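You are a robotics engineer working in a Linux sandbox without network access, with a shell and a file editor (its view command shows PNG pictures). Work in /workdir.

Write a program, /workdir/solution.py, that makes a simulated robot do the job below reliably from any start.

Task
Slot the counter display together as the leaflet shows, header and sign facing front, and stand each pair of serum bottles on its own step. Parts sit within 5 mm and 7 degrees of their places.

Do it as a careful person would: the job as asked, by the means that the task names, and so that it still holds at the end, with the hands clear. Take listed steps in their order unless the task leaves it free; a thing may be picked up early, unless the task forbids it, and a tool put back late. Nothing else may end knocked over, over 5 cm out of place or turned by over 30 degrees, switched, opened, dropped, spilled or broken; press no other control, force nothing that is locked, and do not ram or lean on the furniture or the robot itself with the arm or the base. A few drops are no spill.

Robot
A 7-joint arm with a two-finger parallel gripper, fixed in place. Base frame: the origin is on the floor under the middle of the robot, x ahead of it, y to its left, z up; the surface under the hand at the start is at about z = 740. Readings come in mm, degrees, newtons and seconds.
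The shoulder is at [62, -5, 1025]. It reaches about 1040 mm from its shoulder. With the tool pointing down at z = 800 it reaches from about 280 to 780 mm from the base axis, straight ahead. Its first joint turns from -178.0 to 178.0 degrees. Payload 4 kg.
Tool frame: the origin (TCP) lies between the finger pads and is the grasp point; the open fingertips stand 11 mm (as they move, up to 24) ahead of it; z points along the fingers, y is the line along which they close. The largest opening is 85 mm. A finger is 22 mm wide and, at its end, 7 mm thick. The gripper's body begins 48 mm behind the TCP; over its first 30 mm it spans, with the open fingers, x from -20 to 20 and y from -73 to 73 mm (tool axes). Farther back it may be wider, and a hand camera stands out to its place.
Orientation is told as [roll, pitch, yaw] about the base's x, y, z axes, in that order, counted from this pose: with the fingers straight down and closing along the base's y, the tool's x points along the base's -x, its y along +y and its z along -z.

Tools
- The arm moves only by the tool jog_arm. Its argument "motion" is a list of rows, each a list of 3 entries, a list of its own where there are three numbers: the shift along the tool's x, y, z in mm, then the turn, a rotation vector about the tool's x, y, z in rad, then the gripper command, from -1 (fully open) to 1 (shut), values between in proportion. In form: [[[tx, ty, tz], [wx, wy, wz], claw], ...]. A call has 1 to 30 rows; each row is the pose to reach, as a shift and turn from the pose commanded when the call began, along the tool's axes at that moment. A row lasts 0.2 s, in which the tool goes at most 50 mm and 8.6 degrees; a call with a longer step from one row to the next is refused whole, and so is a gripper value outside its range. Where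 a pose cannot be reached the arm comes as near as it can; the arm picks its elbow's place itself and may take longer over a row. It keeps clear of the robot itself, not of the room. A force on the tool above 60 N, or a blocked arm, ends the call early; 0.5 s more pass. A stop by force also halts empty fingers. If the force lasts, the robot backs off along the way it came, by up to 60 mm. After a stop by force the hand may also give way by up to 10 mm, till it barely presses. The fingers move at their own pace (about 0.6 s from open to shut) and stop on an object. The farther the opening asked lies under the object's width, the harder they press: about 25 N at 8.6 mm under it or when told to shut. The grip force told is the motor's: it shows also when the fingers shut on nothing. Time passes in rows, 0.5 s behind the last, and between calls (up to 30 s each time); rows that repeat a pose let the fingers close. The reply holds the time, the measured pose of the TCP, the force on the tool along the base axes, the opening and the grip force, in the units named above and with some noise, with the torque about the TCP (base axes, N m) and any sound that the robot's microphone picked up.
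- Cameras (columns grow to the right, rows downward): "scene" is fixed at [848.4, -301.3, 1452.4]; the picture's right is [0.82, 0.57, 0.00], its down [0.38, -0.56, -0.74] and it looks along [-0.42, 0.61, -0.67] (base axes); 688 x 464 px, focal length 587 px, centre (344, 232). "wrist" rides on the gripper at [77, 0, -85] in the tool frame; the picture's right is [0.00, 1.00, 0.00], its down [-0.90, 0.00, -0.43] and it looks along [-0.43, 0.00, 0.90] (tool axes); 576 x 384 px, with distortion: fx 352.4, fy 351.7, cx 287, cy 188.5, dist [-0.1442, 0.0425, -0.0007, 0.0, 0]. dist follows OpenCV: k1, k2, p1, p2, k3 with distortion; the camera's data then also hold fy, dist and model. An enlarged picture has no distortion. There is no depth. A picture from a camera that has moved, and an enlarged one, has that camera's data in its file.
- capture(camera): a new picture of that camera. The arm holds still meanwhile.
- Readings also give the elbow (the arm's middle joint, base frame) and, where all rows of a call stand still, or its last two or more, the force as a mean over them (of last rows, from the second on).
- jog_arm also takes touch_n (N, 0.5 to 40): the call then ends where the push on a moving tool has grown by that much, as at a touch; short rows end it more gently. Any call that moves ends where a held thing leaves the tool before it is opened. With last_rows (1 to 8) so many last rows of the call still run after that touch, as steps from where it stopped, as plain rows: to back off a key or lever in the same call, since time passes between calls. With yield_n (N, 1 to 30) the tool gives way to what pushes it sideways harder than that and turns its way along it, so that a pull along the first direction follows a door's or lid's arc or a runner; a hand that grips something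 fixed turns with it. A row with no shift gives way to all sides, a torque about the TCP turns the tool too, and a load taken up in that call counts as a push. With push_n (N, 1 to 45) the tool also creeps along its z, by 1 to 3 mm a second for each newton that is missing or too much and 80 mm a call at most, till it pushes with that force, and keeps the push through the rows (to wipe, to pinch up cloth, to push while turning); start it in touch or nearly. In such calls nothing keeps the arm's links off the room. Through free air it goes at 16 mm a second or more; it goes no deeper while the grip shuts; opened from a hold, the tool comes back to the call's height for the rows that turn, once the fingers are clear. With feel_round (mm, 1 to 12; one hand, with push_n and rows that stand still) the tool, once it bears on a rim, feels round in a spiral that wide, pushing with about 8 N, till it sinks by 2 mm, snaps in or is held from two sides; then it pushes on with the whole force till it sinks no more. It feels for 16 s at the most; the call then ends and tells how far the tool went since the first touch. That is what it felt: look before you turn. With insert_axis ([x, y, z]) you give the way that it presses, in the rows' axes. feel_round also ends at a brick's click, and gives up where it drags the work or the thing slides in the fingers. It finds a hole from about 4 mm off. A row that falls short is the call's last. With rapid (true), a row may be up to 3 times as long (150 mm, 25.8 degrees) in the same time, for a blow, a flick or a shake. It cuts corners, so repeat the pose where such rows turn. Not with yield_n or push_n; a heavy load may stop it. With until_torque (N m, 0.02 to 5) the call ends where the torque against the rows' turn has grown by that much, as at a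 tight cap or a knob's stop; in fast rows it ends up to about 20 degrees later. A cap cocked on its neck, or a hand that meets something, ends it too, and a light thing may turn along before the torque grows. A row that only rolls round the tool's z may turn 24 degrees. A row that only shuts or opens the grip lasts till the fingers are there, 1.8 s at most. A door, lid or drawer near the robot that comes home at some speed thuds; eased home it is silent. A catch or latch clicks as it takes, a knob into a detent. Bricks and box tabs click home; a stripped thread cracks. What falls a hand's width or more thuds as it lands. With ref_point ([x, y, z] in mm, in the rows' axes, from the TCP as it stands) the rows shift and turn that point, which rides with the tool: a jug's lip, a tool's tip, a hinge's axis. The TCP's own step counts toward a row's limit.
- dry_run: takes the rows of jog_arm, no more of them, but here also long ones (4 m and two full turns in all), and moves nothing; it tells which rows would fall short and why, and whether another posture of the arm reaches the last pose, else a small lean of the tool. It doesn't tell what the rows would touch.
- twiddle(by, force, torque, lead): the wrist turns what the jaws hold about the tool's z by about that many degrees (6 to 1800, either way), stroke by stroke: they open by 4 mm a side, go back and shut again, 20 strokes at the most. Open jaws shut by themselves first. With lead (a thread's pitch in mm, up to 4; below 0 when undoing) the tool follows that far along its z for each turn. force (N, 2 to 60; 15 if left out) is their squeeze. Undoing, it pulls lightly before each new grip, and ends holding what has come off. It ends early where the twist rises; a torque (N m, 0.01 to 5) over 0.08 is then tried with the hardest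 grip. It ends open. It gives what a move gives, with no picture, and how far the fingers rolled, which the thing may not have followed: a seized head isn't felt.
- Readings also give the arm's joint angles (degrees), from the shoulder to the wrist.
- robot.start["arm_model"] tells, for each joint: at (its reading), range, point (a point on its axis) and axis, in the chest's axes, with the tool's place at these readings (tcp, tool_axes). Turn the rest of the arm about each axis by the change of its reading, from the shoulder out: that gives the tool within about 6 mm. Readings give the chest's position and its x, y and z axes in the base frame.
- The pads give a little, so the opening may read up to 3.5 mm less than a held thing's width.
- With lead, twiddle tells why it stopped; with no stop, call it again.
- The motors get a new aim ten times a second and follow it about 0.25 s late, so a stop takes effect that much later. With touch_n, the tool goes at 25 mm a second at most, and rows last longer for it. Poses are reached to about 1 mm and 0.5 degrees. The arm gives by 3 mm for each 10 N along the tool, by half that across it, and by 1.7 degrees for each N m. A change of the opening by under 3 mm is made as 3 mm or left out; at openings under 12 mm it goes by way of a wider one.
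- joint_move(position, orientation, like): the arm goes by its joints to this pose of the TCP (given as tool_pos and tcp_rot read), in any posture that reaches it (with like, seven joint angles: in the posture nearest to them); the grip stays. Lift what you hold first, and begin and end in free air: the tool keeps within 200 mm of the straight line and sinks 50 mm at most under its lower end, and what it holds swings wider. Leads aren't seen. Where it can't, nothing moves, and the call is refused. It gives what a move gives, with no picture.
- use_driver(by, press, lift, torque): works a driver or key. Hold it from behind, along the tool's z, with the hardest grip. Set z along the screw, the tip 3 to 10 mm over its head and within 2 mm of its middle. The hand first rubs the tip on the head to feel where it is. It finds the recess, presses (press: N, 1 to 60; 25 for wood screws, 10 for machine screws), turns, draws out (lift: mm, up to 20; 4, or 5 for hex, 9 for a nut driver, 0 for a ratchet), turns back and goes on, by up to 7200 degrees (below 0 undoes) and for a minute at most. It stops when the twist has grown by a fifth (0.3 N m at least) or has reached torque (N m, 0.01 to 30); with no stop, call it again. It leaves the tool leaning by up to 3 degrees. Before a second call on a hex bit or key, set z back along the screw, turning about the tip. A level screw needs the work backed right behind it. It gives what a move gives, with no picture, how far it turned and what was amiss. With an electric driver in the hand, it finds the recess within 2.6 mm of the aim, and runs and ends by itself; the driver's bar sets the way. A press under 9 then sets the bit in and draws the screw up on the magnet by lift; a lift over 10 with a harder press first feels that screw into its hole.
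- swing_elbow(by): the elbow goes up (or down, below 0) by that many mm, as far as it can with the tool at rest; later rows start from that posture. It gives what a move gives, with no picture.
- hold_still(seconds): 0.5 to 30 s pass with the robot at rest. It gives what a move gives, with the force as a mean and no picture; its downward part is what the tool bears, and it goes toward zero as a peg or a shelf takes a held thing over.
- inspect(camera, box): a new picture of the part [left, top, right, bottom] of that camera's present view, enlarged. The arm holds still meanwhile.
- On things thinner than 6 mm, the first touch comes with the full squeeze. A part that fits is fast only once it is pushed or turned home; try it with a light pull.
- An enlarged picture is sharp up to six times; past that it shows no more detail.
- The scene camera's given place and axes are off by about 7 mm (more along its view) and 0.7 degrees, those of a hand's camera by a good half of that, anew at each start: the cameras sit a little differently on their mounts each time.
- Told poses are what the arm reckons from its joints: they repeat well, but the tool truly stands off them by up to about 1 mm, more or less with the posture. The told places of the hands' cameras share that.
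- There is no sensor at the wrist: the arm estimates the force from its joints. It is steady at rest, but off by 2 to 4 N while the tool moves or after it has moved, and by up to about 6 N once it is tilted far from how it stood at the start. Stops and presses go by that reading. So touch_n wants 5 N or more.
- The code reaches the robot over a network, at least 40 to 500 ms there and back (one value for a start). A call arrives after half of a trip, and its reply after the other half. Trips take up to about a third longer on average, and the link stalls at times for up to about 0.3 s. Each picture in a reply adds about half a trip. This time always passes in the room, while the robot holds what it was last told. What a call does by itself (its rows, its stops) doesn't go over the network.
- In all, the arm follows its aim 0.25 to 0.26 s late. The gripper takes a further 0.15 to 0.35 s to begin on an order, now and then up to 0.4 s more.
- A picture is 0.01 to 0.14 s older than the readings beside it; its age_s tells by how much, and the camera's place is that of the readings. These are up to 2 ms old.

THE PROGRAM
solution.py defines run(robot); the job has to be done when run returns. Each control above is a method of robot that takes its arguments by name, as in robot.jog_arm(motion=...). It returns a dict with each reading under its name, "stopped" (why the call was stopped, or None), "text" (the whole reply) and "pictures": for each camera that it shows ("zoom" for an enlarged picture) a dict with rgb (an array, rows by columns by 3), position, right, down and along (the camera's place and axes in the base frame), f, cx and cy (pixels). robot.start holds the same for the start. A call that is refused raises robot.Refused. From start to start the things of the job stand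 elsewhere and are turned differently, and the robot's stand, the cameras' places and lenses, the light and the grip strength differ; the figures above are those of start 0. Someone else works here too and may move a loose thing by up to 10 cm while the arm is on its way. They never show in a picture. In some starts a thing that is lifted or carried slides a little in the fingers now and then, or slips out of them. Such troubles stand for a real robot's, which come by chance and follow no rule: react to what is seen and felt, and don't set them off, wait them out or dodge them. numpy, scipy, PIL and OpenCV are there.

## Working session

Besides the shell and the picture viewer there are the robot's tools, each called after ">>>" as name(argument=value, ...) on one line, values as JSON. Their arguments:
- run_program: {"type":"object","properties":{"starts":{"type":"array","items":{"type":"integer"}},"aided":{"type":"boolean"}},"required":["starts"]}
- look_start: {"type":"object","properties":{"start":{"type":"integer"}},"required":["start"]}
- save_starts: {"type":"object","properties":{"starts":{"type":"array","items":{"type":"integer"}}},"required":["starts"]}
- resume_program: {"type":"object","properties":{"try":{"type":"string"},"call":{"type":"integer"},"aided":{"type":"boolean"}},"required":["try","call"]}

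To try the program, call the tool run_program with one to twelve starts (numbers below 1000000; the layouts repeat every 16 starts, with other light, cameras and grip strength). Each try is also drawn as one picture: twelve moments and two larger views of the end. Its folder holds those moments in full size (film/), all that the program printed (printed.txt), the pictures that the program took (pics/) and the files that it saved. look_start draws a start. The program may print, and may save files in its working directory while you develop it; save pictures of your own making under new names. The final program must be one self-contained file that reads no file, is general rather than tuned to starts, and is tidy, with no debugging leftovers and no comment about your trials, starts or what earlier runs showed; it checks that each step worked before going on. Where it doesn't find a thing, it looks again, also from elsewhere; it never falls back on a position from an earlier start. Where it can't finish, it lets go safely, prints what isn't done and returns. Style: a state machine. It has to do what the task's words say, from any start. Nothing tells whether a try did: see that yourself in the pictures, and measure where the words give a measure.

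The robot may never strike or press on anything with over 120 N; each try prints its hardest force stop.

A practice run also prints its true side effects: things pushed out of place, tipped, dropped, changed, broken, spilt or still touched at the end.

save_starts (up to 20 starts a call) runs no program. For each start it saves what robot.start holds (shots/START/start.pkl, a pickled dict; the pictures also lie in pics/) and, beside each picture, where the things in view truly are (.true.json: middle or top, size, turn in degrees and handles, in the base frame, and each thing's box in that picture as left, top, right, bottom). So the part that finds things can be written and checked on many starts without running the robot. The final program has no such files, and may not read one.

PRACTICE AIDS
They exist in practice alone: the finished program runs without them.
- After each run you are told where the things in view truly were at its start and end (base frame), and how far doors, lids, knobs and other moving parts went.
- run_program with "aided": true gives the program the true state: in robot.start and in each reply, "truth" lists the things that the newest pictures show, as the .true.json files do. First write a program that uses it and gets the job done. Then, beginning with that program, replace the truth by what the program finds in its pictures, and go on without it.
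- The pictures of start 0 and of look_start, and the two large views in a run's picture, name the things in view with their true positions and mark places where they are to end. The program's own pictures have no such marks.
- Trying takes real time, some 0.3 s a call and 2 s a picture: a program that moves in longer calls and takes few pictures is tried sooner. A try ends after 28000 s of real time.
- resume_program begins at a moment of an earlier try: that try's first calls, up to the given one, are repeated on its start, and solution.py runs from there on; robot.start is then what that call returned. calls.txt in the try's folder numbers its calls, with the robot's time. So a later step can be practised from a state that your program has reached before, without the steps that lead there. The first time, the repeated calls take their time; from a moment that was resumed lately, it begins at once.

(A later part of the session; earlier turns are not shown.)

```bash
cd /workdir && cat src/c_arm.py src/e_plan.py
```

```text
from b_vision import *


# ------------------------------------------------------------------ the arm

DOWN = np.diag([-1.0, 1.0, -1.0, 1.0])      # the tool's axes at a reading of [0, 0, 0]
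ROW_SHIFT, ROW_TURN = 40.0, 7.5             # the longest rows in free air


class Arm:
    """Moves the tool through poses and keeps the latest readings."""

    def __init__(self, robot):
        self.robot, self.reading = robot, robot.start
        self.claw = -1.0
        model = robot.start["arm_model"]
        joints = np.array(model["point"], float)
        self.shoulder = np.r_[joints[0, :2], joints[1, 2]] + robot.start["chest position"]
        self.upper, self.fore = norm(joints[3] - joints[1]), norm(joints[5] - joints[3])
        self.hand_length = norm(model["tcp"] - joints[5])
        self.span = self.upper + self.fore - 7

    @property
    def pose(self):
        T = shift(self.reading["tool_pos"])
        T[:3, :3] = Rotation.from_euler("xyz", self.reading["tcp_rot"], degrees=True).as_matrix()
        return T @ DOWN

    @property
    def width(self):
        return float(self.reading["width"])

    @property
    def solids(self):
        """The hand, the forearm and the upper arm as they stand."""
        elbow = np.array(self.reading["elbow"], float)
        links = [hand_solids(self.width).at(self.pose)]
        for end in (self.shoulder, self.wrist(self.pose)):
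            axis = np.cross(Z, end - elbow)
            link = shift((elbow + end) / 2) @ turn(unit(axis), angle(Z, end - elbow))
            links.append(Solids(link, (55, 55, norm(end - elbow) / 2 + 40), 55))
        return Solids.join(links)

    def wrist(self, T):
        return place(T) - T[:3, 2] * self.hand_length

    def stretch(self, T):
        return norm(self.wrist(T) - self.shoulder)

    def outward(self, point):
        return unit((point - self.shoulder) * [1, 1, 0])

    def forearm(self, wrist):
        """The way from the elbow to the wrist, with the elbow up."""
        distance = np.clip(norm(wrist - self.shoulder), 0.3 * self.span, self.span)
        cosine = (distance ** 2 + self.fore ** 2 - self.upper ** 2) / (2 * distance * self.fore)
        ray = unit(wrist - self.shoulder)
        return ray * cosine + unit(ray * ray[2] - Z) * np.sqrt(1 - cosine ** 2)

    def unrolled(self, point, fingers):
        """The tool's pose at a point with its fingers along a way, when the wrist is bent but not wound."""
        forearm = self.forearm(point - fingers * self.hand_length)
        over = unit(Z - forearm * forearm[2])
        x = over - (forearm + fingers) * (fingers @ over) / (1 + forearm @ fingers)
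        T = shift(point)
        T[:3, :3] = np.array([x, np.cross(fingers, x), fingers]).T
        return T

    def roll(self, T):
        """How far the hand is wound, from -180 to 180; it can't pass from one end to the other."""
        return heading(T[:3, 0] @ self.unrolled(place(T), T[:3, 2])[:3, :3])

    def at_ease(self, T):
        """Whether the elbow and the wrist keep well within their ranges at a pose."""
        forearm, fingers, roll = self.forearm(self.wrist(T)), T[:3, 2], self.roll(T)
        under = unit(forearm * forearm[2] - Z)
        bend, sideways = angle(forearm, fingers), heading([fingers @ under, fingers @ np.cross(forearm, under)])
        if bend > 20 and abs(sideways) < 100:
            free = bend < 113 and abs(roll) < 170 and abs(roll - sideways) < 158
        else:
            free = bend < 45 and abs(roll) < 100
        return free and 0.38 * self.span < self.stretch(T) <= self.span + 1

    def lean(self, T, pivot=None, axis=None, slack=0.0):
        """Leans a pose about an axis till it is within reach; returns it and the angle."""
        if self.stretch(T) <= self.span - slack:
            return T, 0.0
        pivot = place(T) if pivot is None else pivot
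        toward = np.cross(self.outward(place(T)), Z)
        axis = toward if axis is None else axis * (1 if axis @ toward > 0 else -1)
        angles = np.arange(0, 70, 0.25)
        turns = Rotation.from_rotvec(angles[:, None] * axis, degrees=True)
        within = norm(turns.apply(self.wrist(T) - pivot) + pivot - self.shoulder, axis=1) <= self.span - slack
        if not within.any():
            return T, np.inf
        return turned_about(pivot, axis, angles[within.argmax()]) @ T, angles[within.argmax()]

    def sweep(self, start, end, corners, midway):
        """Poses by way of three corners that turn from start to end without winding the wrist up.

        midway is the share of the turn that is done at the middle corner.
        """
        knots = np.array([place(start), *corners, place(end)])
        shares = np.array([0, 0, midway, 1, 1])
        rolls = self.roll(start), self.roll(end)
        turning = max(abs(rolls[1] - rolls[0]) / 7, angle(start[:3, 2], end[:3, 2]) / 5)
        counts = np.maximum(norm(np.diff(knots, axis=0), axis=1) / 15, np.diff(shares) * turning)
        marks = np.r_[0, np.cumsum(counts + 1e-6)]
        poses = []
        for mark in np.linspace(0, marks[-1], int(marks[-1]) + 2)[1:-1]:
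            share = np.interp(mark, marks, shares)
            point = np.array([np.interp(mark, marks, knot) for knot in knots.T])
            fingers = unit(start[:3, 2] * (1 - share) + end[:3, 2] * share - Z * 1e-3)
            T = self.unrolled(point, fingers) @ turn(Z, np.interp(share, (0, 1), rolls))
            poses.append(self.lean(T, slack=min(mark, marks[-1] - mark, 6))[0])
        return poses + [end]

    def follow(self, poses, speed=1.0, rest=0, **options):
        """Moves through the poses, each at a share of the full speed; False if the arm was stopped."""
        poses = [self.pose, *poses]
        changes = np.array([offset(a, b) for a, b in zip(poses, poses[1:])])
        spans = np.maximum(norm(changes[:, :3], axis=1) / ROW_SHIFT, norm(changes[:, 3:], axis=1) / ROW_TURN)
        clock = np.r_[0, np.cumsum(spans / speed + 1e-6)]
        rows = []
        for moment in np.linspace(0, clock[-1], int(clock[-1]) + 2)[1:]:
            k = min(np.searchsorted(clock, moment), len(changes)) - 1
            rows.append(poses[k] @ twist(changes[k] * (moment - clock[k]) / (clock[k + 1] - clock[k])))
        rows += rows[-1:] * rest
        for first in range(0, len(rows), 30):
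            steps = [offset(self.pose, T) for T in rows[first:first + 30]]
            motion = [[s[:3].tolist(), np.radians(s[3:]).tolist(), self.claw] for s in steps]
            self.reading = self.robot.jog_arm(motion=motion, **options)
            miss = offset(self.pose, rows[first:first + 30][-1])
            if self.reading["stopped"] or norm(miss[:3]) > 9 or norm(miss[3:]) > 4:
                return False
        return True

    def unwind(self, T):
        """Goes through free air to a pose, in the elbow-up posture that the plans count on."""
        like = [heading(self.outward(self.wrist(T))), 20, 0, 85, 0, 75, -self.roll(T)]
        angles = Rotation.from_matrix((T @ DOWN)[:3, :3]).as_euler("xyz", degrees=True)
        self.reading = self.robot.joint_move(position=place(T).tolist(), orientation=angles.tolist(),
                                             like=[float(joint) for joint in like])

    def raise_elbow(self):
        wrist = self.wrist(self.pose)
        if self.reading["elbow"][2] < (wrist - self.forearm(wrist) * self.fore)[2] - 30:
            self.reading = self.robot.swing_elbow(by=200)

    def settle(self, T):
        """Takes up what a move fell short of its end."""
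        for _ in range(3):
            miss = offset(self.pose, T)
            if norm(miss[:3]) < 0.25 and norm(miss[3:]) < 0.15 or not self.follow([T], 0.3):
                break

    def grip(self, opening):
        self.claw = float(np.clip(1 - opening / 42.5, -1, 1))
        self.follow([self.pose], rest=3)


class Eyes:
    """Takes pictures with both cameras."""

    def __init__(self, arm):
        self.arm = arm
        self.cameras = {"scene": Camera(), "wrist": Camera(on_hand=True)}
        self.first = {name: self.view(arm.reading["pictures"][name], name) for name in self.cameras}
        for view in self.first.values():
            view.camera.balance(view.brightest(), BRIGHTEST_RGB)
        self.mount = inv(arm.pose) @ self.first["wrist"].told

    def view(self, picture, camera):
        return View(picture, self.cameras[camera], self.arm.solids)

    def look(self, camera):
        return self.view(self.arm.robot.capture(camera=camera)["pictures"][camera], camera)

    def zoom(self, points):
        """An enlarged picture from the scene camera round these points."""
        whole = self.first["scene"]
        size = np.array([whole.width, whole.height])
        at = whole.project(points)
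        half = size / 2 * np.clip(((np.ptp(at, axis=0) + 16) / size).max(), 1 / 6, 0.9)
        middle = np.clip((at.min(0) + at.max(0)) / 2, half, size - half)
        box = [int(round(edge)) for edge in (*(middle - half), *(middle + half))]
        return self.view(self.arm.robot.inspect(camera="scene", box=box)["pictures"]["zoom"], "scene")

    def facing(self, point, attitude, distance):
        """The tool's pose, turned like attitude, from which its camera looks at a point."""
        T = attitude.copy()
        sight = (T @ self.mount @ turn(X, 8))[:3, 2]
        T[:3, 3] = point - sight * distance - T[:3, :3] @ place(self.mount)
        return T
from d_bench import *


# ------------------------------------------------------------------ grasps and routes

MARGIN = 25.0       # the room that the hand and its load keep on their way
STAND_OFF = 50.0    # how far back the hand stops to look before it grasps
HOVER = 22.0        # how far over its place a part is held for the last look
SKIM = 5.0          # from how high the fingertips feel their way down beside a flat part
STAGING = 2.0       # the cost of setting a part down and taking it anew


@dataclass(eq=False)
class Grasp:
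    pose: np.ndarray        # the tool in the part's frame
    width: float            # what it holds
    opening: float          # how wide the fingers come in
    release: float          # how wide they let go
    cost: float
    skims: bool = False     # whether the fingertips have to reach down to what the part lies on


@lru_cache(maxsize=None)
def hand_points(opening):
    return hand_solids(opening).surface(9)


def pinches(point, closing, way, tilts, openings, cost=0.0, beyond=0.0, skims=False):
    """Grasps whose pads end at or beyond a point, tilted about the line along which they close."""
    attitude = np.eye(4)
    attitude[:3, :3] = np.array([np.cross(closing, way), closing, way]).T
    back = shift(0, 0, beyond - tip_reach(openings[0]))
    return [Grasp(shift(point) @ attitude @ turn(Y, tilt) @ flip @ back, *openings, cost, skims)
            for tilt in tilts for flip in (UPRIGHT, HALF_TURN)]


def edge_pinches(shape, point, closing, openings, cost):
    """Grasps across the edges of a plate, from either face and at any slant."""
    grasps = []
    for way in (shape.normal, -shape.normal):
        for tilt in range(-60, 61, 15):
            corner = 11 * abs(np.sin(np.radians(tilt)))
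            for past, skims in ((-1.0, True), (5.0, False)):
                tips = point + way * (shape.thickness / 2 + past - corner)
                grasps += pinches(tips, closing, way, [tilt], openings, cost + skims, skims=skims)
    return grasps


@lru_cache(maxsize=None)
def usual_grasps(shape):
    """Grasps from above for a part that stands upright."""
    tilts = range(-45, 46, 5)
    if shape is SIDE:
        return pinches((0, 36, 4), X, -Z, range(-20, 21, 4), (6, 30, 17))
    if shape is STEP:
        return [grasp for x in (0, 25, 50) for grasp in
                pinches((x, 0, -6.5), Y, -Z, tilts[1::2], (44, 62, 55), 0.02 * x)]
    if shape is HEADER:
        return [grasp for x in range(-60, 61, 15) for grasp in
                pinches((x, 0, header_top(x) - 50), Y, -Z, tilts, (6, 34, 44), 0.01 * abs(x))]
    if shape is SIGN:
        return [grasp for z in (4, 8, 11) for grasp in
                pinches((0, 0, z), Y, -Z, range(-20, 21, 10), (4, 16, 15), 0.3 * (z - 4))]
    return pinches((0, 0, 3), Y, -Z, (0, 5, 10, 20), (26, 44, 37))


@lru_cache(maxsize=None)
def all_grasps(shape):
    """The usual grasps, and those for a part that has fallen."""
    all_round, grasps = range(0, 360, 15), []
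    if shape is SIDE:
        for y, z in ((30, 0), (70, 20), (65, -50), (0, -50), (-65, -50)):
            grasps += pinches((0, y, z), X, -Z, all_round, (6, 24, 17), 1.5, 8)
        grasps += edge_pinches(SIDE, np.array([0, 79.5, 56]), Y, (25, 39, 37), 2)
        grasps += edge_pinches(SIDE, np.array([0, 53, 25]), Y, (78, 85, 85), 3)
        grasps += edge_pinches(SIDE, np.array([0, -62, -48.5]), Z, (55, 69, 67), 3)
    elif shape is STEP:
        for x in (0, 45, 78):
            grasps += pinches((x, 0, 0), Y, -Z, all_round, (44, 60, 55), 1 + 0.01 * x, 5)
        for x, y in product((0, 45), (-19, 19)):
            grasps += pinches((x, y, 0), Z, -Y, all_round, (30, 46, 42), 2, 14)
    elif shape is HEADER:
        for x, z in product((-75, 0, 75), (-25, 15)):
            grasps += pinches((x, 0, z), Y, -Z, all_round, (6, 24, 20), 1.5, 8)
    elif shape is SIGN:
        for x, z in product((-22, 0, 22), (-7, 7)):
            grasps += pinches((x, 0, z), Y, -Z, all_round, (4, 16, 15), 2, 4)
        for z in (-9, 9):
            grasps += edge_pinches(SIGN, Z * z, X, (80, 85, 85), 3)
        for x in (-22, 22):
            grasps += edge_pinches(SIGN, X * x, Z, (42, 56, 54), 2)
    else:
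        for z in (-2, -14):
            grasps += pinches((0, 0, z), Y, -Z, range(30, 136, 10), (26, 42, 37), 1 - z / 14, 4)
    hands = {grasp.opening: hand_solids(grasp.opening) for grasp in grasps}
    return usual_grasps(shape) + [grasp for grasp in grasps
                                  if hands[grasp.opening].at(grasp.pose).clearance(shape.points) > 1.5]


# The planner's rounds: the grasps, how often the part may be taken anew, and the cost that ends the search.
SEARCH_ORDER = [(usual_grasps, 0, 9), (usual_grasps, 1, 14), (all_grasps, 0, 10), (all_grasps, 1, 19),
                (all_grasps, 4, np.inf)]


@dataclass
class Plan:
    part: Body
    grasp: Grasp
    source: Spot        # where the part rests, as the twin pose that the grasp refers to
    target: Spot        # where it is to go, likewise
    cost: float


class Planner:
    """Chooses grasps and collision-free ways within the arm's reach."""

    def __init__(self, arm):
        self.arm = arm

    def held_over(self, spot, grasp, height):
        """The tool's pose with the part lifted out of a spot, leaning as the reach demands; and the lean."""
        T = shift(Z * height) @ spot.pose @ grasp.pose
        across = unit(T[:3, 1] * [1, 1, 0])
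        facing = across @ self.arm.outward(place(T))
        pivot = place(spot.pose) + Z * spot.mouth - across * np.sign(facing) * (grasp.width / 2 - 3)
        return self.arm.lean(T, pivot, np.cross(Z, across) if abs(facing) > 0.6 else None)

    def before(self, T):
        """The pose from which the hand goes straight in to T."""
        return self.arm.lean(T @ shift(0, 0, -STAND_OFF), apply(T, (0, 0, 10)))[0]

    def room(self, T, grasp, opening, obstacles):
        """The room round the hand and the wrist at a grasp and on the way to it."""
        points, wrist = hand_points(opening), self.arm.wrist(T)
        room = obstacles.clearance(apply(T, points))
        if grasp.skims and room > -1:
            room = obstacles.clearance(apply(shift(Z * SKIM) @ T, points))
        if room > 0:
            forearm = wrist - self.arm.forearm(wrist) * np.array([[0], [90], [180]])
            room = min(room, obstacles.clearance(apply(self.before(T), points)),
                       obstacles.distances(forearm).min() - 75)
        return room

    def access(self, spot, grasp, opening, obstacles):
        """The cheapest way to hold a part in a spot with this grasp: (cost, twin spot)."""
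        options = []
        for twin in spot.shape.twins:
            T = spot.pose @ twin @ grasp.pose
            if T[2, 2] < 0.1 and (abs(T[2, 1]) < 0.3 or not spot.shape.round):
                way, tilt = replace(spot, pose=spot.pose @ twin), angle(T[:3, 2], -Z)
                top, lean = self.held_over(way, grasp, spot.depth)
                if lean <= spot.lean and self.arm.at_ease(top):
                    options.append((4 * lean / spot.lean + 0.1 * lean + 0.015 * tilt + 0.0005 * tilt ** 2
                                    + abs(self.arm.roll(T)) / 100, way))
        best = np.inf, None
        for cost, way in sorted(options, key=lambda option: option[0]):
            if cost < best[0]:
                room = self.room(self.held_over(way, grasp, 0)[0], grasp, opening, obstacles)
                cost += 0.1 * max(9 - room, 0) ** 2
                if room > 0.5 and cost < best[0]:
                    best = cost, way
        return best

    def plan(self, bench, part, seat, held=None, direct=True):
        """The next move of a part toward a seat, if need be to a spot where it can be taken anew.

        With direct off, the part is only to be set down. Returns None if there is no way.
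        """
        obstacles, goal = bench.obstacles([part]), bench.goal(seat)
        source = None if held else bench.spot_of(part)

        @lru_cache(maxsize=None)
        def access(spot, grasp):
            return self.access(spot, grasp, grasp.release if spot is goal else grasp.opening, obstacles)

        @lru_cache(maxsize=None)
        def stages_for(family):
            return bench.stages(part, self.arm.shoulder, family is all_grasps)

        def onward_costs(stages, grasps, regrasps):
            """What it costs to bring the part to the seat by way of each stage; legs to stages count half."""
            grasps = [grasp for grasp in grasps if regrasps > 1 or access(goal, grasp)[1]]
            holds = np.array([[access(stage, grasp)[0] + grasp.cost / 2 for grasp in grasps] for stage in stages])
            seating = np.array([access(goal, grasp)[0] + grasp.cost / 2 for grasp in grasps])
            stops = STAGING + np.array([stage.risk for stage in stages])
            costs = stops + (holds + seating).min(1, initial=np.inf)
            for _ in range(regrasps - 1):
                holding = (holds / 2 + costs[:, None]).min(0)
                costs = np.minimum(costs, stops + (holds / 2 + holding).min(1))
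            return costs if direct else np.minimum(costs, 60 + stops)

        best = Plan(part, held, source, goal, np.inf)
        for family, regrasps, enough in SEARCH_ORDER:
            grasps = family(part.shape)
            picks = {held: (0, None)} if held else {grasp: access(source, grasp) for grasp in grasps}
            picks = {grasp: pick for grasp, pick in picks.items() if pick[0] < np.inf}
            stages = stages_for(family) if picks and regrasps else []
            targets = [(goal, 1, 0)] if direct else []
            if stages:
                targets += zip(stages, [0.5] * len(stages), onward_costs(stages, grasps, regrasps))
            targets.sort(key=lambda target: target[2])
            for (target, share, onward), (grasp, (pick, start)) in product(targets, picks.items()):
                if (grasp.cost + pick) * share + onward < best.cost:
                    put, end = access(target, grasp)
                    cost = (grasp.cost + pick + put) * share + onward
                    if cost < best.cost:
                        best = Plan(part, grasp, start, end, cost)
            if best.cost < enough:
                return best
        return None

    def route(self, goal, points, obstacles):
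        """Poses to a goal that keep the points (in the tool frame) clear, and the room at each."""
        start = self.arm.pose
        ends = [obstacles.clearance(apply(T, points)) for T in (start, goal)]
        extremes = points[::len(points) // 60]
        high = max(place(start)[2], place(goal)[2])
        best = np.inf, None, None
        for midway, rise, inward in product((0.5, 0, 1), (0, 20, 40, 65, 90, 120, 160, 200, 260), (0, 70, 140)):
            cost = rise + inward + 100 * (midway != 0.5)
            if cost < best[0]:
                corners = [np.r_[place(T)[:2], high + rise] for T in (start, goal)]
                middle = np.mean(corners, 0)
                corners.insert(1, middle - self.arm.outward(middle) * inward)
                poses = self.arm.sweep(start, goal, corners, midway)
                rooms = np.array([obstacles.clearance(apply(T, points)) for T in poses])
                swung = np.array([[norm((apply(T, extremes) - apply(end, extremes))[:, :2], axis=1).min()
                                   for T in poses] for end in (start, goal)])
                wanted = np.minimum(MARGIN, (np.array(ends)[:, None] - 1 + 0.4 * swung).min(0))
                cost += 25 * max((wanted - rooms).max(), 0) + 250 * any(not self.arm.at_ease(T) for T in poses[2:])
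                if cost < best[0]:
                    best = cost, poses, rooms
        return best[1:]
```

```bash
cd /workdir && cat src/f_job.py; cat tools/devhook.py
```

```text
from e_plan import *


# ------------------------------------------------------------------ the job

BY_FACES = (3, 0.8, 8, 0.5, 8, 0.5)     # how a part may sit off in the fingers, along the tool's axes
BY_EDGES = (4, 1.2, 4, 3, 8, 3)
TOUCH = 9.0                             # N
# Where the camera looks (in the plinth's frame) and how the hand is turned: yaw, lean, side tilt.
LOOKOUTS = [((-20, -40), 0, 15, 5), ((-250, -30), 0, 25, 10), ((-190, -20), -90, 35, 0),
            ((0, -40), -90, 10, 0), ((180, -40), -90, 25, 0), ((200, -40), -180, 15, -10),
            ((-40, -40), -180, 20, 0)]
# Where to try a part, round the measured place, when it doesn't go in.
PROBES = [(0, 0), (0, 0), (1.2, 1.2), (-1.2, -1.2), (1.2, -1.2), (-1.2, 1.2), (2.4, 2.4), (-2.4, -2.4)]
MOST_PICKS, MOST_SEARCHES = 10, 16


class State(Enum):
    SURVEY = auto()     # find the plinth and every part
    CHOOSE = auto()     # take the next empty seat, and a part and a grasp for it
    APPROACH = auto()   # go to the part and look whether it is still there
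    GRASP = auto()
    CARRY = auto()
    AIM = auto()        # measure the part in the hand and its place
    INSERT = auto()
    RELEASE = auto()
    VERIFY = auto()
    RECOVER = auto()    # a move was stopped
    SEARCH = auto()     # something isn't where it was thought to be
    REVIEW = auto()     # look the finished display over
    STOP = auto()


class Interrupted(Exception):
    """A move was stopped before its end."""


class Stuck(Exception):
    """The job can't go on."""


class Job:
    def __init__(self, robot):
        self.robot = robot
        self.arm = Arm(robot)
        self.eyes = Eyes(self.arm)
        self.planner = Planner(self.arm)
        self.bench = self.seat = self.plan = None
        self.held = None            # the Grasp of the part in the hand, as last measured
        self.done = {}              # the part in each filled seat
        self.probes = []
        self.clues = []             # the pictures that showed a part not to be at its place
        self.counts = Counter()
        self.state = State.SURVEY

    def run(self):
        try:
            while self.state is not State.STOP:
                try:
                    self.state = getattr(self, self.state.name.lower())()
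                except (Interrupted, self.robot.Refused):
                    self.count("stopped moves", 12)
                    self.state = State.RECOVER
        except Stuck as reason:
            print("Stopped:", reason)
        self.finish()

    def count(self, what, most):
        self.counts[what] += 1
        if self.counts[what] > most:
            raise Stuck("too many " + what)

    # -------------------------------------------------------------- moving and looking

    def move(self, poses, speed=1.0, **options):
        if not self.arm.follow(poses, speed, **options):
            miss = offset(self.arm.pose, poses[-1])
            if norm(miss[:3]) > 4 or norm(miss[3:]) > 2 or self.held and not self.holding():
                raise Interrupted

    def holding(self):
        return abs(self.arm.width - self.held.width) < max(2.5, 0.15 * self.held.width)

    def travel(self, goal):
        points = hand_points(round(self.arm.width))
        if self.held:
            points = np.r_[points, apply(inv(self.held.pose), self.plan.part.shape.points)]
        if self.bench:
            obstacles = self.bench.obstacles()
        else:
            obstacles = Solids.box((-1500, 1500), (-1500, 1500), (0, BOARD_LEVEL + 170))
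        poses, rooms = self.planner.route(goal, points, obstacles)
        self.move(poses, np.clip(rooms / 35, 0.3, 0.8 if self.held else 1))

    def viewpoint(self, frame, lookout, distance=420):
        (x, y), yaw, lean, tilt = lookout
        attitude = frame @ turn(X, lean) @ turn(Y, tilt) @ turn(Z, yaw) @ DOWN
        return self.arm.lean(self.eyes.facing(apply(frame, (x, y, 20)), attitude, distance), slack=10)[0]

    def look_from(self, frame, lookout):
        self.travel(self.viewpoint(frame, lookout))
        return self.eyes.look("wrist")

    def facing_robot(self, point):
        """A frame on the board at this point whose y leads away from the robot."""
        return shift(*point[:2], BOARD_LEVEL) @ turn(Z, heading(self.arm.outward(point)) - 90)

    def board_zooms(self):
        return [self.eyes.zoom(apply(self.bench.frame, Solids.box(xs, (-200, 120), (0, 100)).surface(400)))
                for xs in ((-400, 60), (-110, 400))]

    def close_views(self, part):
        """A picture from the wrist, and an enlarged one of the part and what it stands on."""
        points = part.points
        if self.bench.solids([part]).clearance(points) < 50 and part.shape is not STEP:
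            points = np.r_[points, place(part.pose) + np.eye(3) * 70, place(part.pose) - np.eye(3) * 70]
        return [self.eyes.look("wrist"), self.eyes.zoom(points)]

    def confirm(self, part, freedom):
        """Measures a resting part from close by; forgets its place if it isn't there."""
        views = self.close_views(part)
        if convincing(part.shape, self.bench.follow_up(views, [Play([part], freedom)])[part]):
            return True
        self.bench.parts.remove(part)
        self.clues = views
        return False

    def find_in_hand(self, part, views, freedom):
        """The pose of the held part, which may have slid or swung between the fingers."""
        tool, others = self.arm.pose, self.bench.solids()
        pads = Z * (tip_reach(self.held.width) - 12)

        def slipped(across, slides, swings):
            return np.array([tool @ shift(x, 0, z) @ turned_about(pads, Y, swing) @ inv(self.held.pose)
                             for x, z, swing in product(across, slides, swings)])

        def fitted(poses):
            return [fit_one(part.shape, pose, views, freedom, others, (5, *NEAR), tool) for pose in poses]

        fits = fitted(slipped([0], (0, 6, 12), (0, 6, -6, 13, -13)))
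        if max(fits, key=lambda fit: fit.merit).support < part.shape.proof + 0.1:
            poses = slipped(range(-15, 16, 5), range(-5, 26, 5), range(-90, 91, 3))
            fits += fitted(poses[np.argsort(-colour_scores(part.shape, poses, views, 3))[:60:4]])
        return max(fits, key=lambda fit: fit.merit).pose

    # -------------------------------------------------------------- the states

    def survey(self):
        self.arm.grip(85)
        scene = self.eyes.first["scene"].pose
        middle = place(scene) + scene[:3, 2] * (BOARD_LEVEL - place(scene)[2]) / scene[2, 2]
        for swing in (0, 25, -25, 50, -50):
            frame = self.facing_robot(apply(turned_about(self.arm.shoulder, Z, swing), middle))
            overhead = self.viewpoint(frame, ((0, 0), -45, 20, 0), 480)
            rise = np.clip(place(overhead)[2] - place(self.arm.pose)[2], 0, 150)
            self.arm.follow([self.arm.lean(shift(Z * rise) @ self.arm.pose)[0]])
            self.arm.unwind(overhead)
            first = self.eyes.look("wrist")
            first.camera.balance(first.brightest(), BRIGHTEST_RGB)
            rough = find_plinth(first)
            if rough is None:
                rough = find_plinth(self.eyes.look("scene"))
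            if rough is None:
                continue
            frame = shift(*place(rough)[:2], BOARD_LEVEL) @ turn(Z, heading(rough[:3, 0]))
            if frame[:3, 1] @ self.arm.outward(place(frame)) < 0:
                frame = frame @ HALF_TURN
            self.bench = take_stock([first] + [self.look_from(frame, lookout) for lookout in LOOKOUTS], rough)
            if self.bench:
                correct_scene_camera(self.bench, self.board_zooms())
                return State.CHOOSE
        raise Stuck("the plinth wasn't found")

    def tick_off(self):
        """Notes which seats are filled. A side has to stand straight before it takes the steps."""
        for seat in reversed(SEATS):
            if any(seat in other.on for other in self.done):
                limits = 12, 12
            elif seat.shape is SIDE:
                limits = 4, 3
            else:
                limits = (5, 7) if seat in self.done else (4, 5.5)
            self.done.pop(seat, None)
            if self.bench.occupant(seat, *limits):
                self.done[seat] = self.bench.occupant(seat, *limits)

    def choose(self):
        bench = self.bench
        self.tick_off()
        empty = [seat for seat in SEATS if seat not in self.done]
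        if not empty:
            return State.REVIEW
        loose = [part for part in bench.parts if part not in self.done.values()]
        strays = [part for part in loose if bench.over_plinth(part)]
        strays.sort(key=lambda part: -place(part.pose)[2])
        due = [part for part in loose if part.shape is empty[0].shape and part not in strays]
        due.sort(key=lambda part: (bench.at_home(part), norm(place(part.pose) - self.arm.shoulder)))
        for part in strays + due:
            self.seat = next(seat for seat in empty if seat.shape is part.shape)
            self.plan = self.planner.plan(bench, part, self.seat, direct=self.seat is empty[0])
            if self.plan:
                return State.APPROACH
        self.count(f"looks for a way to take the {empty[0].name}", 3)
        return State.SEARCH

    def approach(self):
        plan, part = self.plan, self.plan.part
        self.count(f"tries at the {self.seat.name}", 2 * MOST_PICKS)
        self.arm.raise_elbow()
        self.arm.grip(plan.grasp.opening)
        self.travel(self.planner.before(self.planner.held_over(plan.source, plan.grasp, 0)[0]))
        before = part.pose
        tilt = 1.5 if part.shape in RACKS else 0.3
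        if not self.confirm(part, (5, 5, 0.7, tilt, tilt, 4) if self.bench.at_home(part) else (5, 5, 2, 2, 2, 4)):
            return State.SEARCH
        if norm(place(part.pose) - place(before)) > 8 or norm(offset(before, part.pose)[3:]) > 8:
            return State.CHOOSE
        plan.source.pose = part.pose @ inv(before) @ plan.source.pose
        return State.GRASP

    def grasp(self):
        plan, arm = self.plan, self.arm
        self.count(f"grasps of the {self.seat.name}", MOST_PICKS)
        T = self.planner.held_over(plan.source, plan.grasp, 0)[0]
        near = arm.lean(shift(Z * SKIM) @ T if plan.grasp.skims else T @ shift(0, 0, -4))[0]
        self.move([self.planner.before(T), between(self.planner.before(T), near, 0.2)], 0.4)
        if arm.follow([near], 0.3, touch_n=2 * TOUCH) or norm(place(arm.pose) - place(near)) < 4:
            arm.settle(near)
            if plan.grasp.skims:
                self.skim(T)
            else:
                arm.follow([T], 0.3)
            arm.grip(0)
            self.held = replace(plan.grasp, cost=0)
            if self.holding():
                self.bench.parts.remove(plan.part)
                self.move(self.column(plan.source, 0, plan.source.depth + 4), 0.15)
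                self.probes = list(PROBES)
                return State.CARRY
            self.held = None
            arm.grip(plan.grasp.opening)
        self.move([self.planner.before(arm.pose)], 0.5)
        return State.SEARCH

    def skim(self, T):
        """Feels for the top beside a flat part and sets the fingertips so that they close just over it."""
        arm, grasp = self.arm, self.plan.grasp
        advance = (tip_reach(grasp.width) - tip_reach(grasp.opening)) * -T[2, 2]
        arm.follow([shift(0, 0, -advance - 7) @ T], 0.05, touch_n=TOUCH)
        height = place(arm.pose)[2] + advance + 0.6 - place(T)[2]
        arm.follow([shift(0, 0, height + 3) @ T], 0.2)
        arm.settle(shift(0, 0, height) @ T)

    def column(self, spot, start, end):
        """Poses that take the held part from one height over a spot to another."""
        heights = np.linspace(start, end, int(abs(end - start) / 4) + 2)[1:]
        return [self.planner.held_over(spot, self.held, height)[0] for height in heights]

    def carry(self):
        target = self.plan.target
        self.travel(self.planner.held_over(target, self.held, target.depth + HOVER)[0])
        return State.AIM

    def aim(self):
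        bench, part, target, tool = self.bench, self.plan.part, self.plan.target, self.arm.pose
        if not self.holding():
            raise Interrupted
        part.pose = tool @ inv(self.held.pose)
        views = self.close_views(part)
        freedom = BY_EDGES if part.shape in RACKS and self.held.width > part.shape.thickness else BY_FACES
        part.pose = self.find_in_hand(part, views, freedom)
        base = target.base or bench.plinth
        on_base = inv(base.pose) @ target.pose
        plays = [Play([part], freedom, tool)] + [Play([base], (4, 4, 1, 0.05, 0.05, 1))] * (base in bench.racks)
        display = bench.follow_up(views, plays)[bench.plinth]
        self.held = replace(self.held, pose=inv(part.pose) @ tool)
        if target.base is bench.plinth and display.seen > 300 and not convincing(PLINTH, display):
            self.count("looks for the plinth", 5)
            bench.relocate([self.look_from(bench.frame, LOOKOUTS[3]), *self.board_zooms()])
        if target.name:
            target.pose = nearest_twin(part.shape, bench.goal(self.seat).pose, target.pose)
        elif target.base:
            target.pose = base.pose @ on_base
        hover, _ = self.planner.held_over(target, self.held, target.depth + HOVER)
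        if self.planner.access(target, self.held, self.held.release, bench.obstacles())[1] is None:
            return self.replan()
        if norm(offset(self.arm.pose, hover)[3:]) > 4 or norm((place(hover) - place(self.arm.pose))[:2]) > 8:
            self.count(f"corrections of the {self.seat.name}", 2 * MOST_PICKS)
            return State.CARRY
        return State.INSERT

    def replan(self):
        """Finds a spot to set the held part down at, so that it can be taken anew."""
        self.count("changes of plan", 10)
        plan = self.planner.plan(self.bench, self.plan.part, self.seat, self.held, direct=False)
        if not plan:
            raise Stuck(f"no way to put the {self.plan.part.shape.name} down")
        self.plan, self.probes = plan, list(PROBES)
        return State.CARRY

    def insert(self):
        arm, target = self.arm, self.plan.target
        spot = replace(target, pose=shift(self.bench.frame[:3, :2] @ self.probes.pop(0)) @ target.pose)
        entry = self.column(spot, spot.depth + HOVER, spot.depth + 3)
        self.move(entry, 0.3)
        arm.settle(entry[-1])
        seated, lean = self.planner.held_over(spot, self.held, 0)
        bottom, wedged = place(seated)[2], spot.wedges_at(lean)
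        left = spot.depth + 3
        for _ in range(4):
            through = arm.follow(self.column(spot, left, -2.5), 0.12, touch_n=TOUCH)
            left, before = place(arm.pose)[2] - bottom, left
            if not self.holding():
                raise Interrupted
            if left < 2.4 + 1.2 * wedged:
                return State.RELEASE
            if through or before - left < 1:
                break
        self.move(self.column(spot, left, spot.depth + HOVER), 0.25)
        if self.probes:
            return State.AIM
        self.bench.refusals.add((target.base, target.shape))
        return self.replan()

    def release(self):
        arm, part = self.arm, self.plan.part
        held, self.held = self.held, None
        part.pose = self.plan.target.pose
        self.bench.parts.append(part)
        arm.grip(held.release)
        self.move([self.planner.before(arm.pose)], 0.4)
        return State.VERIFY

    def verify(self):
        return State.CHOOSE if self.confirm(self.plan.part, (3, 3, 3, 4, 4, 2)) else State.SEARCH

    def recover(self):
        arm = self.arm
        self.arm.follow([arm.pose], rest=2)
        if self.held and not self.holding():
            self.held = None
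        arm.follow([arm.lean(shift(0, 0, 30) @ arm.pose)[0]], 0.3, touch_n=2 * TOUCH)
        arm.raise_elbow()
        if self.bench is None:
            return State.SURVEY
        return State.CARRY if self.held else State.SEARCH

    def search(self):
        self.count("searches", MOST_SEARCHES)
        bench = self.bench
        focus = apply(inv(bench.frame), place(self.arm.pose))[:2]
        views, self.clues = self.clues, []
        for count, lookout in enumerate(sorted(LOOKOUTS, key=lambda lookout: norm(lookout[0] - focus)), 1):
            self.travel(self.viewpoint(bench.frame, lookout))
            if count == 1:
                self.arm.grip(85)
            views.append(self.eyes.look("wrist"))
            if count in (3, len(LOOKOUTS)) and bench.recount(views + self.board_zooms()):
                break
        return State.CHOOSE

    def review(self):
        self.arm.grip(30)
        views = [self.look_from(self.bench.frame, LOOKOUTS[k]) for k in (0, 6)]
        self.bench.recount(views + [self.eyes.zoom(np.concatenate([body.points for body in self.bench.mounted()]))])
        if all(self.bench.occupant(seat, 5, 7) for seat in SEATS):
            return State.STOP
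        self.count("reviews", 3)
        return State.CHOOSE

    def finish(self):
        """Sets down what the hand still holds, takes the hand clear and tells what isn't done."""
        arm = self.arm
        try:
            if self.held and self.holding():
                arm.follow([arm.lean(shift(0, 0, -300) @ arm.pose)[0]], 0.3, touch_n=TOUCH)
                arm.grip(self.held.release)
                arm.follow([self.planner.before(arm.pose)], 0.4)
            self.held = None
            if self.bench and place(arm.pose)[2] < self.bench.level + 260:
                self.look_from(self.bench.frame, LOOKOUTS[3])
        except (Interrupted, self.robot.Refused):
            print("The hand couldn't be taken clear.")
        undone = [seat.name for seat in SEATS if not (self.bench and self.bench.occupant(seat, 5, 7))]
        print("Not done: " + ", ".join(undone) if undone else "The display stands complete.")


def run(robot):
    Job(robot).run()
import pickle as _pk, time as _tm, traceback as _tb, io as _io, base64 as _b64, zlib as _zl
_SHAPES={s.name:s for s in [PLINTH,SIDE,STEP,HEADER,SIGN,*BOTTLES]}
class _P(_pk.Pickler):
    def persistent_id(s,o):
        if isinstance(o,Shape): return ('shape',o.name)
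        if isinstance(o,Spot):
            for k,q in enumerate(SEATS):
                if q is o: return ('seat',k)
        if isinstance(o,type) and globals().get(o.__name__) is o and o.__module__==Job.__module__: return ('cls',o.__name__)
class _U(_pk.Unpickler):
    def persistent_load(s,p): return _SHAPES[p[1]] if p[0]=='shape' else SEATS[p[1]] if p[0]=='seat' else globals()[p[1]]
def snapshot(job):
    d={k:v for k,v in job.__dict__.items() if k not in('robot','arm','eyes','planner','state') and not callable(v)}
    f=_io.BytesIO(); _P(f).dump((d,{k:c.__dict__ for k,c in job.eyes.cameras.items()},job.arm.claw,{k:v for k,v in job.arm.reading.items() if k not in('pictures','truth','text')})); return f.getvalue()
def restore(job,blob):
    d,cams,claw,reading=_U(_io.BytesIO(blob)).load(); job.__dict__.update(d)
    if job.bench and isinstance(job.bench.racks,Solids):
        b=job.bench; parts=b.parts; b.racks=[]; b.parts=[h for k,h in enumerate(b.homes) if h.shape is not HEADER or abs(h.pose[:3,0]@b.frame[:3,0])>.9]; b.note_homes(); b.parts=parts; b.refusals=set(); job.clues=[]
    job.arm.claw=claw; job.arm.reading=reading
    for k,c in cams.items(): job.eyes.cameras[k].__dict__.update(c)
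class _Spy:
    def __init__(s,robot,log,start=None):
        s.r=robot; s.start=start or robot.start; s.Refused=robot.Refused; s.rec=[('start',{},s.strip(s.start))]; s.log=log; s.truth=robot.start.get('truth',[]); s.clock=0; s.snaps=[]
    def strip(s,r): return {**r,'pictures':{k:{a:b for a,b in p.items() if a!='rgb'} for k,p in r.get('pictures',{}).items()}}
    def __getattr__(s,n):
        def f(**k):
            try: r=getattr(s.r,n)(**k)
            except s.Refused as e: s.log('   REFUSED',e); s.rec.append((n,k,None)); raise
            s.rec.append((n,k,s.strip(r))); s.clock=r.get('clock',s.clock)
            if r.get('truth'): s.truth=r['truth']
            ex=[l for l in r['text'].split('\n') if l.startswith('heard')]
            if r['stopped'] and not (k.get('touch_n')==TOUCH and 'as much as was ask' in r['stopped']) or ex: s.log('   !',len(s.rec)-1,str(r['stopped'])[:70],ex,'F',r.get('ft_force'),'w',r.get('width'))
            return r
        return f
def instrument(job,spy,log):
    f1=lambda v:'('+' '.join(f'{x:.1f}' for x in np.ravel(v))+')'
    def terr(b):
        T=[t for t in spy.truth if b.shape.name.split()[-1] in t['name']]
        if not T: return ''
        t=min(T,key=lambda t:norm(t['centre']-place(b.pose))); R=turn(Z,45)[:3,:3]
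        return f" err{f1(R@(place(b.pose)-t['centre']))} tilt {angle(b.pose[:3,2],Z):.0f}/{t['tilt']}"
    last={}
    fu=Bench.follow_up
    def follow_up(self,*a,**k):
        last['fits']=fu(self,*a,**k); return last['fits']
    Bench.follow_up=follow_up
    def wrap_(name):
        h=getattr(job,name)
        def g():
            t=_tm.process_time(); n0=len(spy.rec)-1; h0=job.held; nxt=None
            spy.snaps.append((n0,name,snapshot(job)))
            if UNTIL and name=='approach' and job.seat.name.endswith(UNTIL) and job.bench.at_home(job.plan.part): return State.STOP
            try:
                if name=='carry': forced_drop(job,log)
                nxt=h(); return nxt
            finally:
                x=''; b=job.bench; p=job.plan
                try:
                    fs=lambda q: f" fit {last['fits'][q].seen:.0f}/{last['fits'][q].support:.2f}"
                    if name in('survey','search','review') and b: x='missing '+str([s.name for s in b.missing()])+' '+' '.join(f"{q.shape.name[:4]}{f1(apply(inv(b.frame),place(q.pose)))}t{angle(q.pose[:3,2],Z):.0f}" for q in b.parts if name=='search' and (not any(b.occupant(s) is q for s in SEATS)) and not any(norm(place(q.pose)-place(hm.pose))<4 for hm in b.homes))+terr(b.plinth)
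                    if name=='choose' and nxt is State.APPROACH: x=f"{job.seat.name} cost {p.cost:.1f} to '{p.target.name}' lean {job.planner.held_over(p.source,p.grasp,p.source.depth)[1]} {job.planner.held_over(p.target,p.grasp,p.target.depth)[1]} tilt {angle((p.source.pose@p.grasp.pose)[:3,2],-Z):.0f} {angle((p.target.pose@p.grasp.pose)[:3,2],-Z):.0f} w{p.grasp.width}{'s'*p.grasp.skims}"+('' if p.target.name else f" at{f1(apply(inv(b.frame),place(p.target.pose)))}t{angle(p.target.pose[:3,2],Z):.0f}")
                    if name=='approach': x=fs(p.part)+terr(p.part)
                    if name=='grasp': x=f'w {job.arm.width}'
                    if name=='aim' and job.held: x=f"slip{f1(offset(np.eye(4),inv(job.held.pose)@h0.pose))}"+fs(p.part)+terr(p.part)+' | base'+fs(b.plinth)+terr(b.plinth)
                    if name=='insert' and job.held: x=f"stops {[round(float(c[2]['tool_pos'][2]-place(job.planner.held_over(p.target,job.held,0)[0])[2]),1) for c in spy.rec[n0+1:] if c[2] and c[2]['stopped']]} left {place(job.arm.pose)[2]-place(job.planner.held_over(p.target,job.held,0)[0])[2]:.1f} F{f1(job.arm.reading['ft_force'])} probes {len(job.probes)}"
                    if name=='verify': m=misfit(p.part.shape,p.part.pose,b.seat_pose(job.seat) if p.target.name else p.target.pose); x=f"misfit{f1(m[0])} {m[1]:.1f}"+fs(p.part)+terr(p.part)
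                except Exception as e: x='logerr '+repr(e)
                if name not in('carry','release') or nxt is None: log(f"{n0} {spy.clock:.0f}s {name}>{nxt.name.lower() if nxt else 'EXC'} {x}"+(f" cpu{_tm.process_time()-t:.0f}" if _tm.process_time()-t>8 else ''))
        setattr(job,name,g)
    for s in State:
        if s is not State.STOP: wrap_(s.name.lower())
DROP=None
def forced_drop(job,log):
    """DROP = (salt, {word: chance}): lets go part way along the route, once a seat."""
    if not DROP or job.counts['forced '+job.seat.name]: return
    job.counts['forced '+job.seat.name]+=1
    rng=np.random.default_rng([DROP[0],SEATS.index(job.seat),int(abs(job.robot.start['tool_pos'][0])*10)])
    if rng.random()>max([p for w,p in DROP[1].items() if w in job.seat.name],default=0): return
    t=job.plan.target; pts=np.r_[hand_points(round(job.arm.width)),apply(inv(job.held.pose),job.plan.part.shape.points)]
    poses,rooms=job.planner.route(job.planner.held_over(t,job.held,t.depth+HOVER)[0],pts,job.bench.obstacles())
    share=rng.random()**1.3; n=max(1,int(share*len(poses))); job.move(poses[:n],np.clip(rooms[:n]/35,.3,.8))
    log(f'   DROP {job.seat.name} share {share:.2f} at',np.round(apply(inv(job.bench.frame),place(job.arm.pose@inv(job.held.pose)))))
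    job.arm.grip(job.held.width+6); job.held=None; raise Interrupted
def blank(start):
    for k,p in start['pictures'].items(): p['rgb']=np.full((464,688,3) if k=='scene' else (384,576,3),128,np.uint8)
    return start
RESUME=None
UNTIL=None
def run(robot):
    out=open('log.txt','w')
    def log(*a): print(*a,file=out,flush=True)
    start=None
    if RESUME: start,n0,name,blob=_pk.loads(_zl.decompress(_b64.b64decode(RESUME))); blank(start)
    spy=_Spy(robot,log,start)
    try:
        job=Job(spy)
        if RESUME:
            restore(job,blob); spy.rec+=[('skip',{},None)]*n0; job.state=State[name.upper()]
        instrument(job,spy,log); job.run()
    except Exception: log(_tb.format_exc()); print('crash')
    finally: _pk.dump(spy.rec,open('calls.pkl','wb')); _pk.dump(spy.snaps,open('snaps.pkl','wb'))
```

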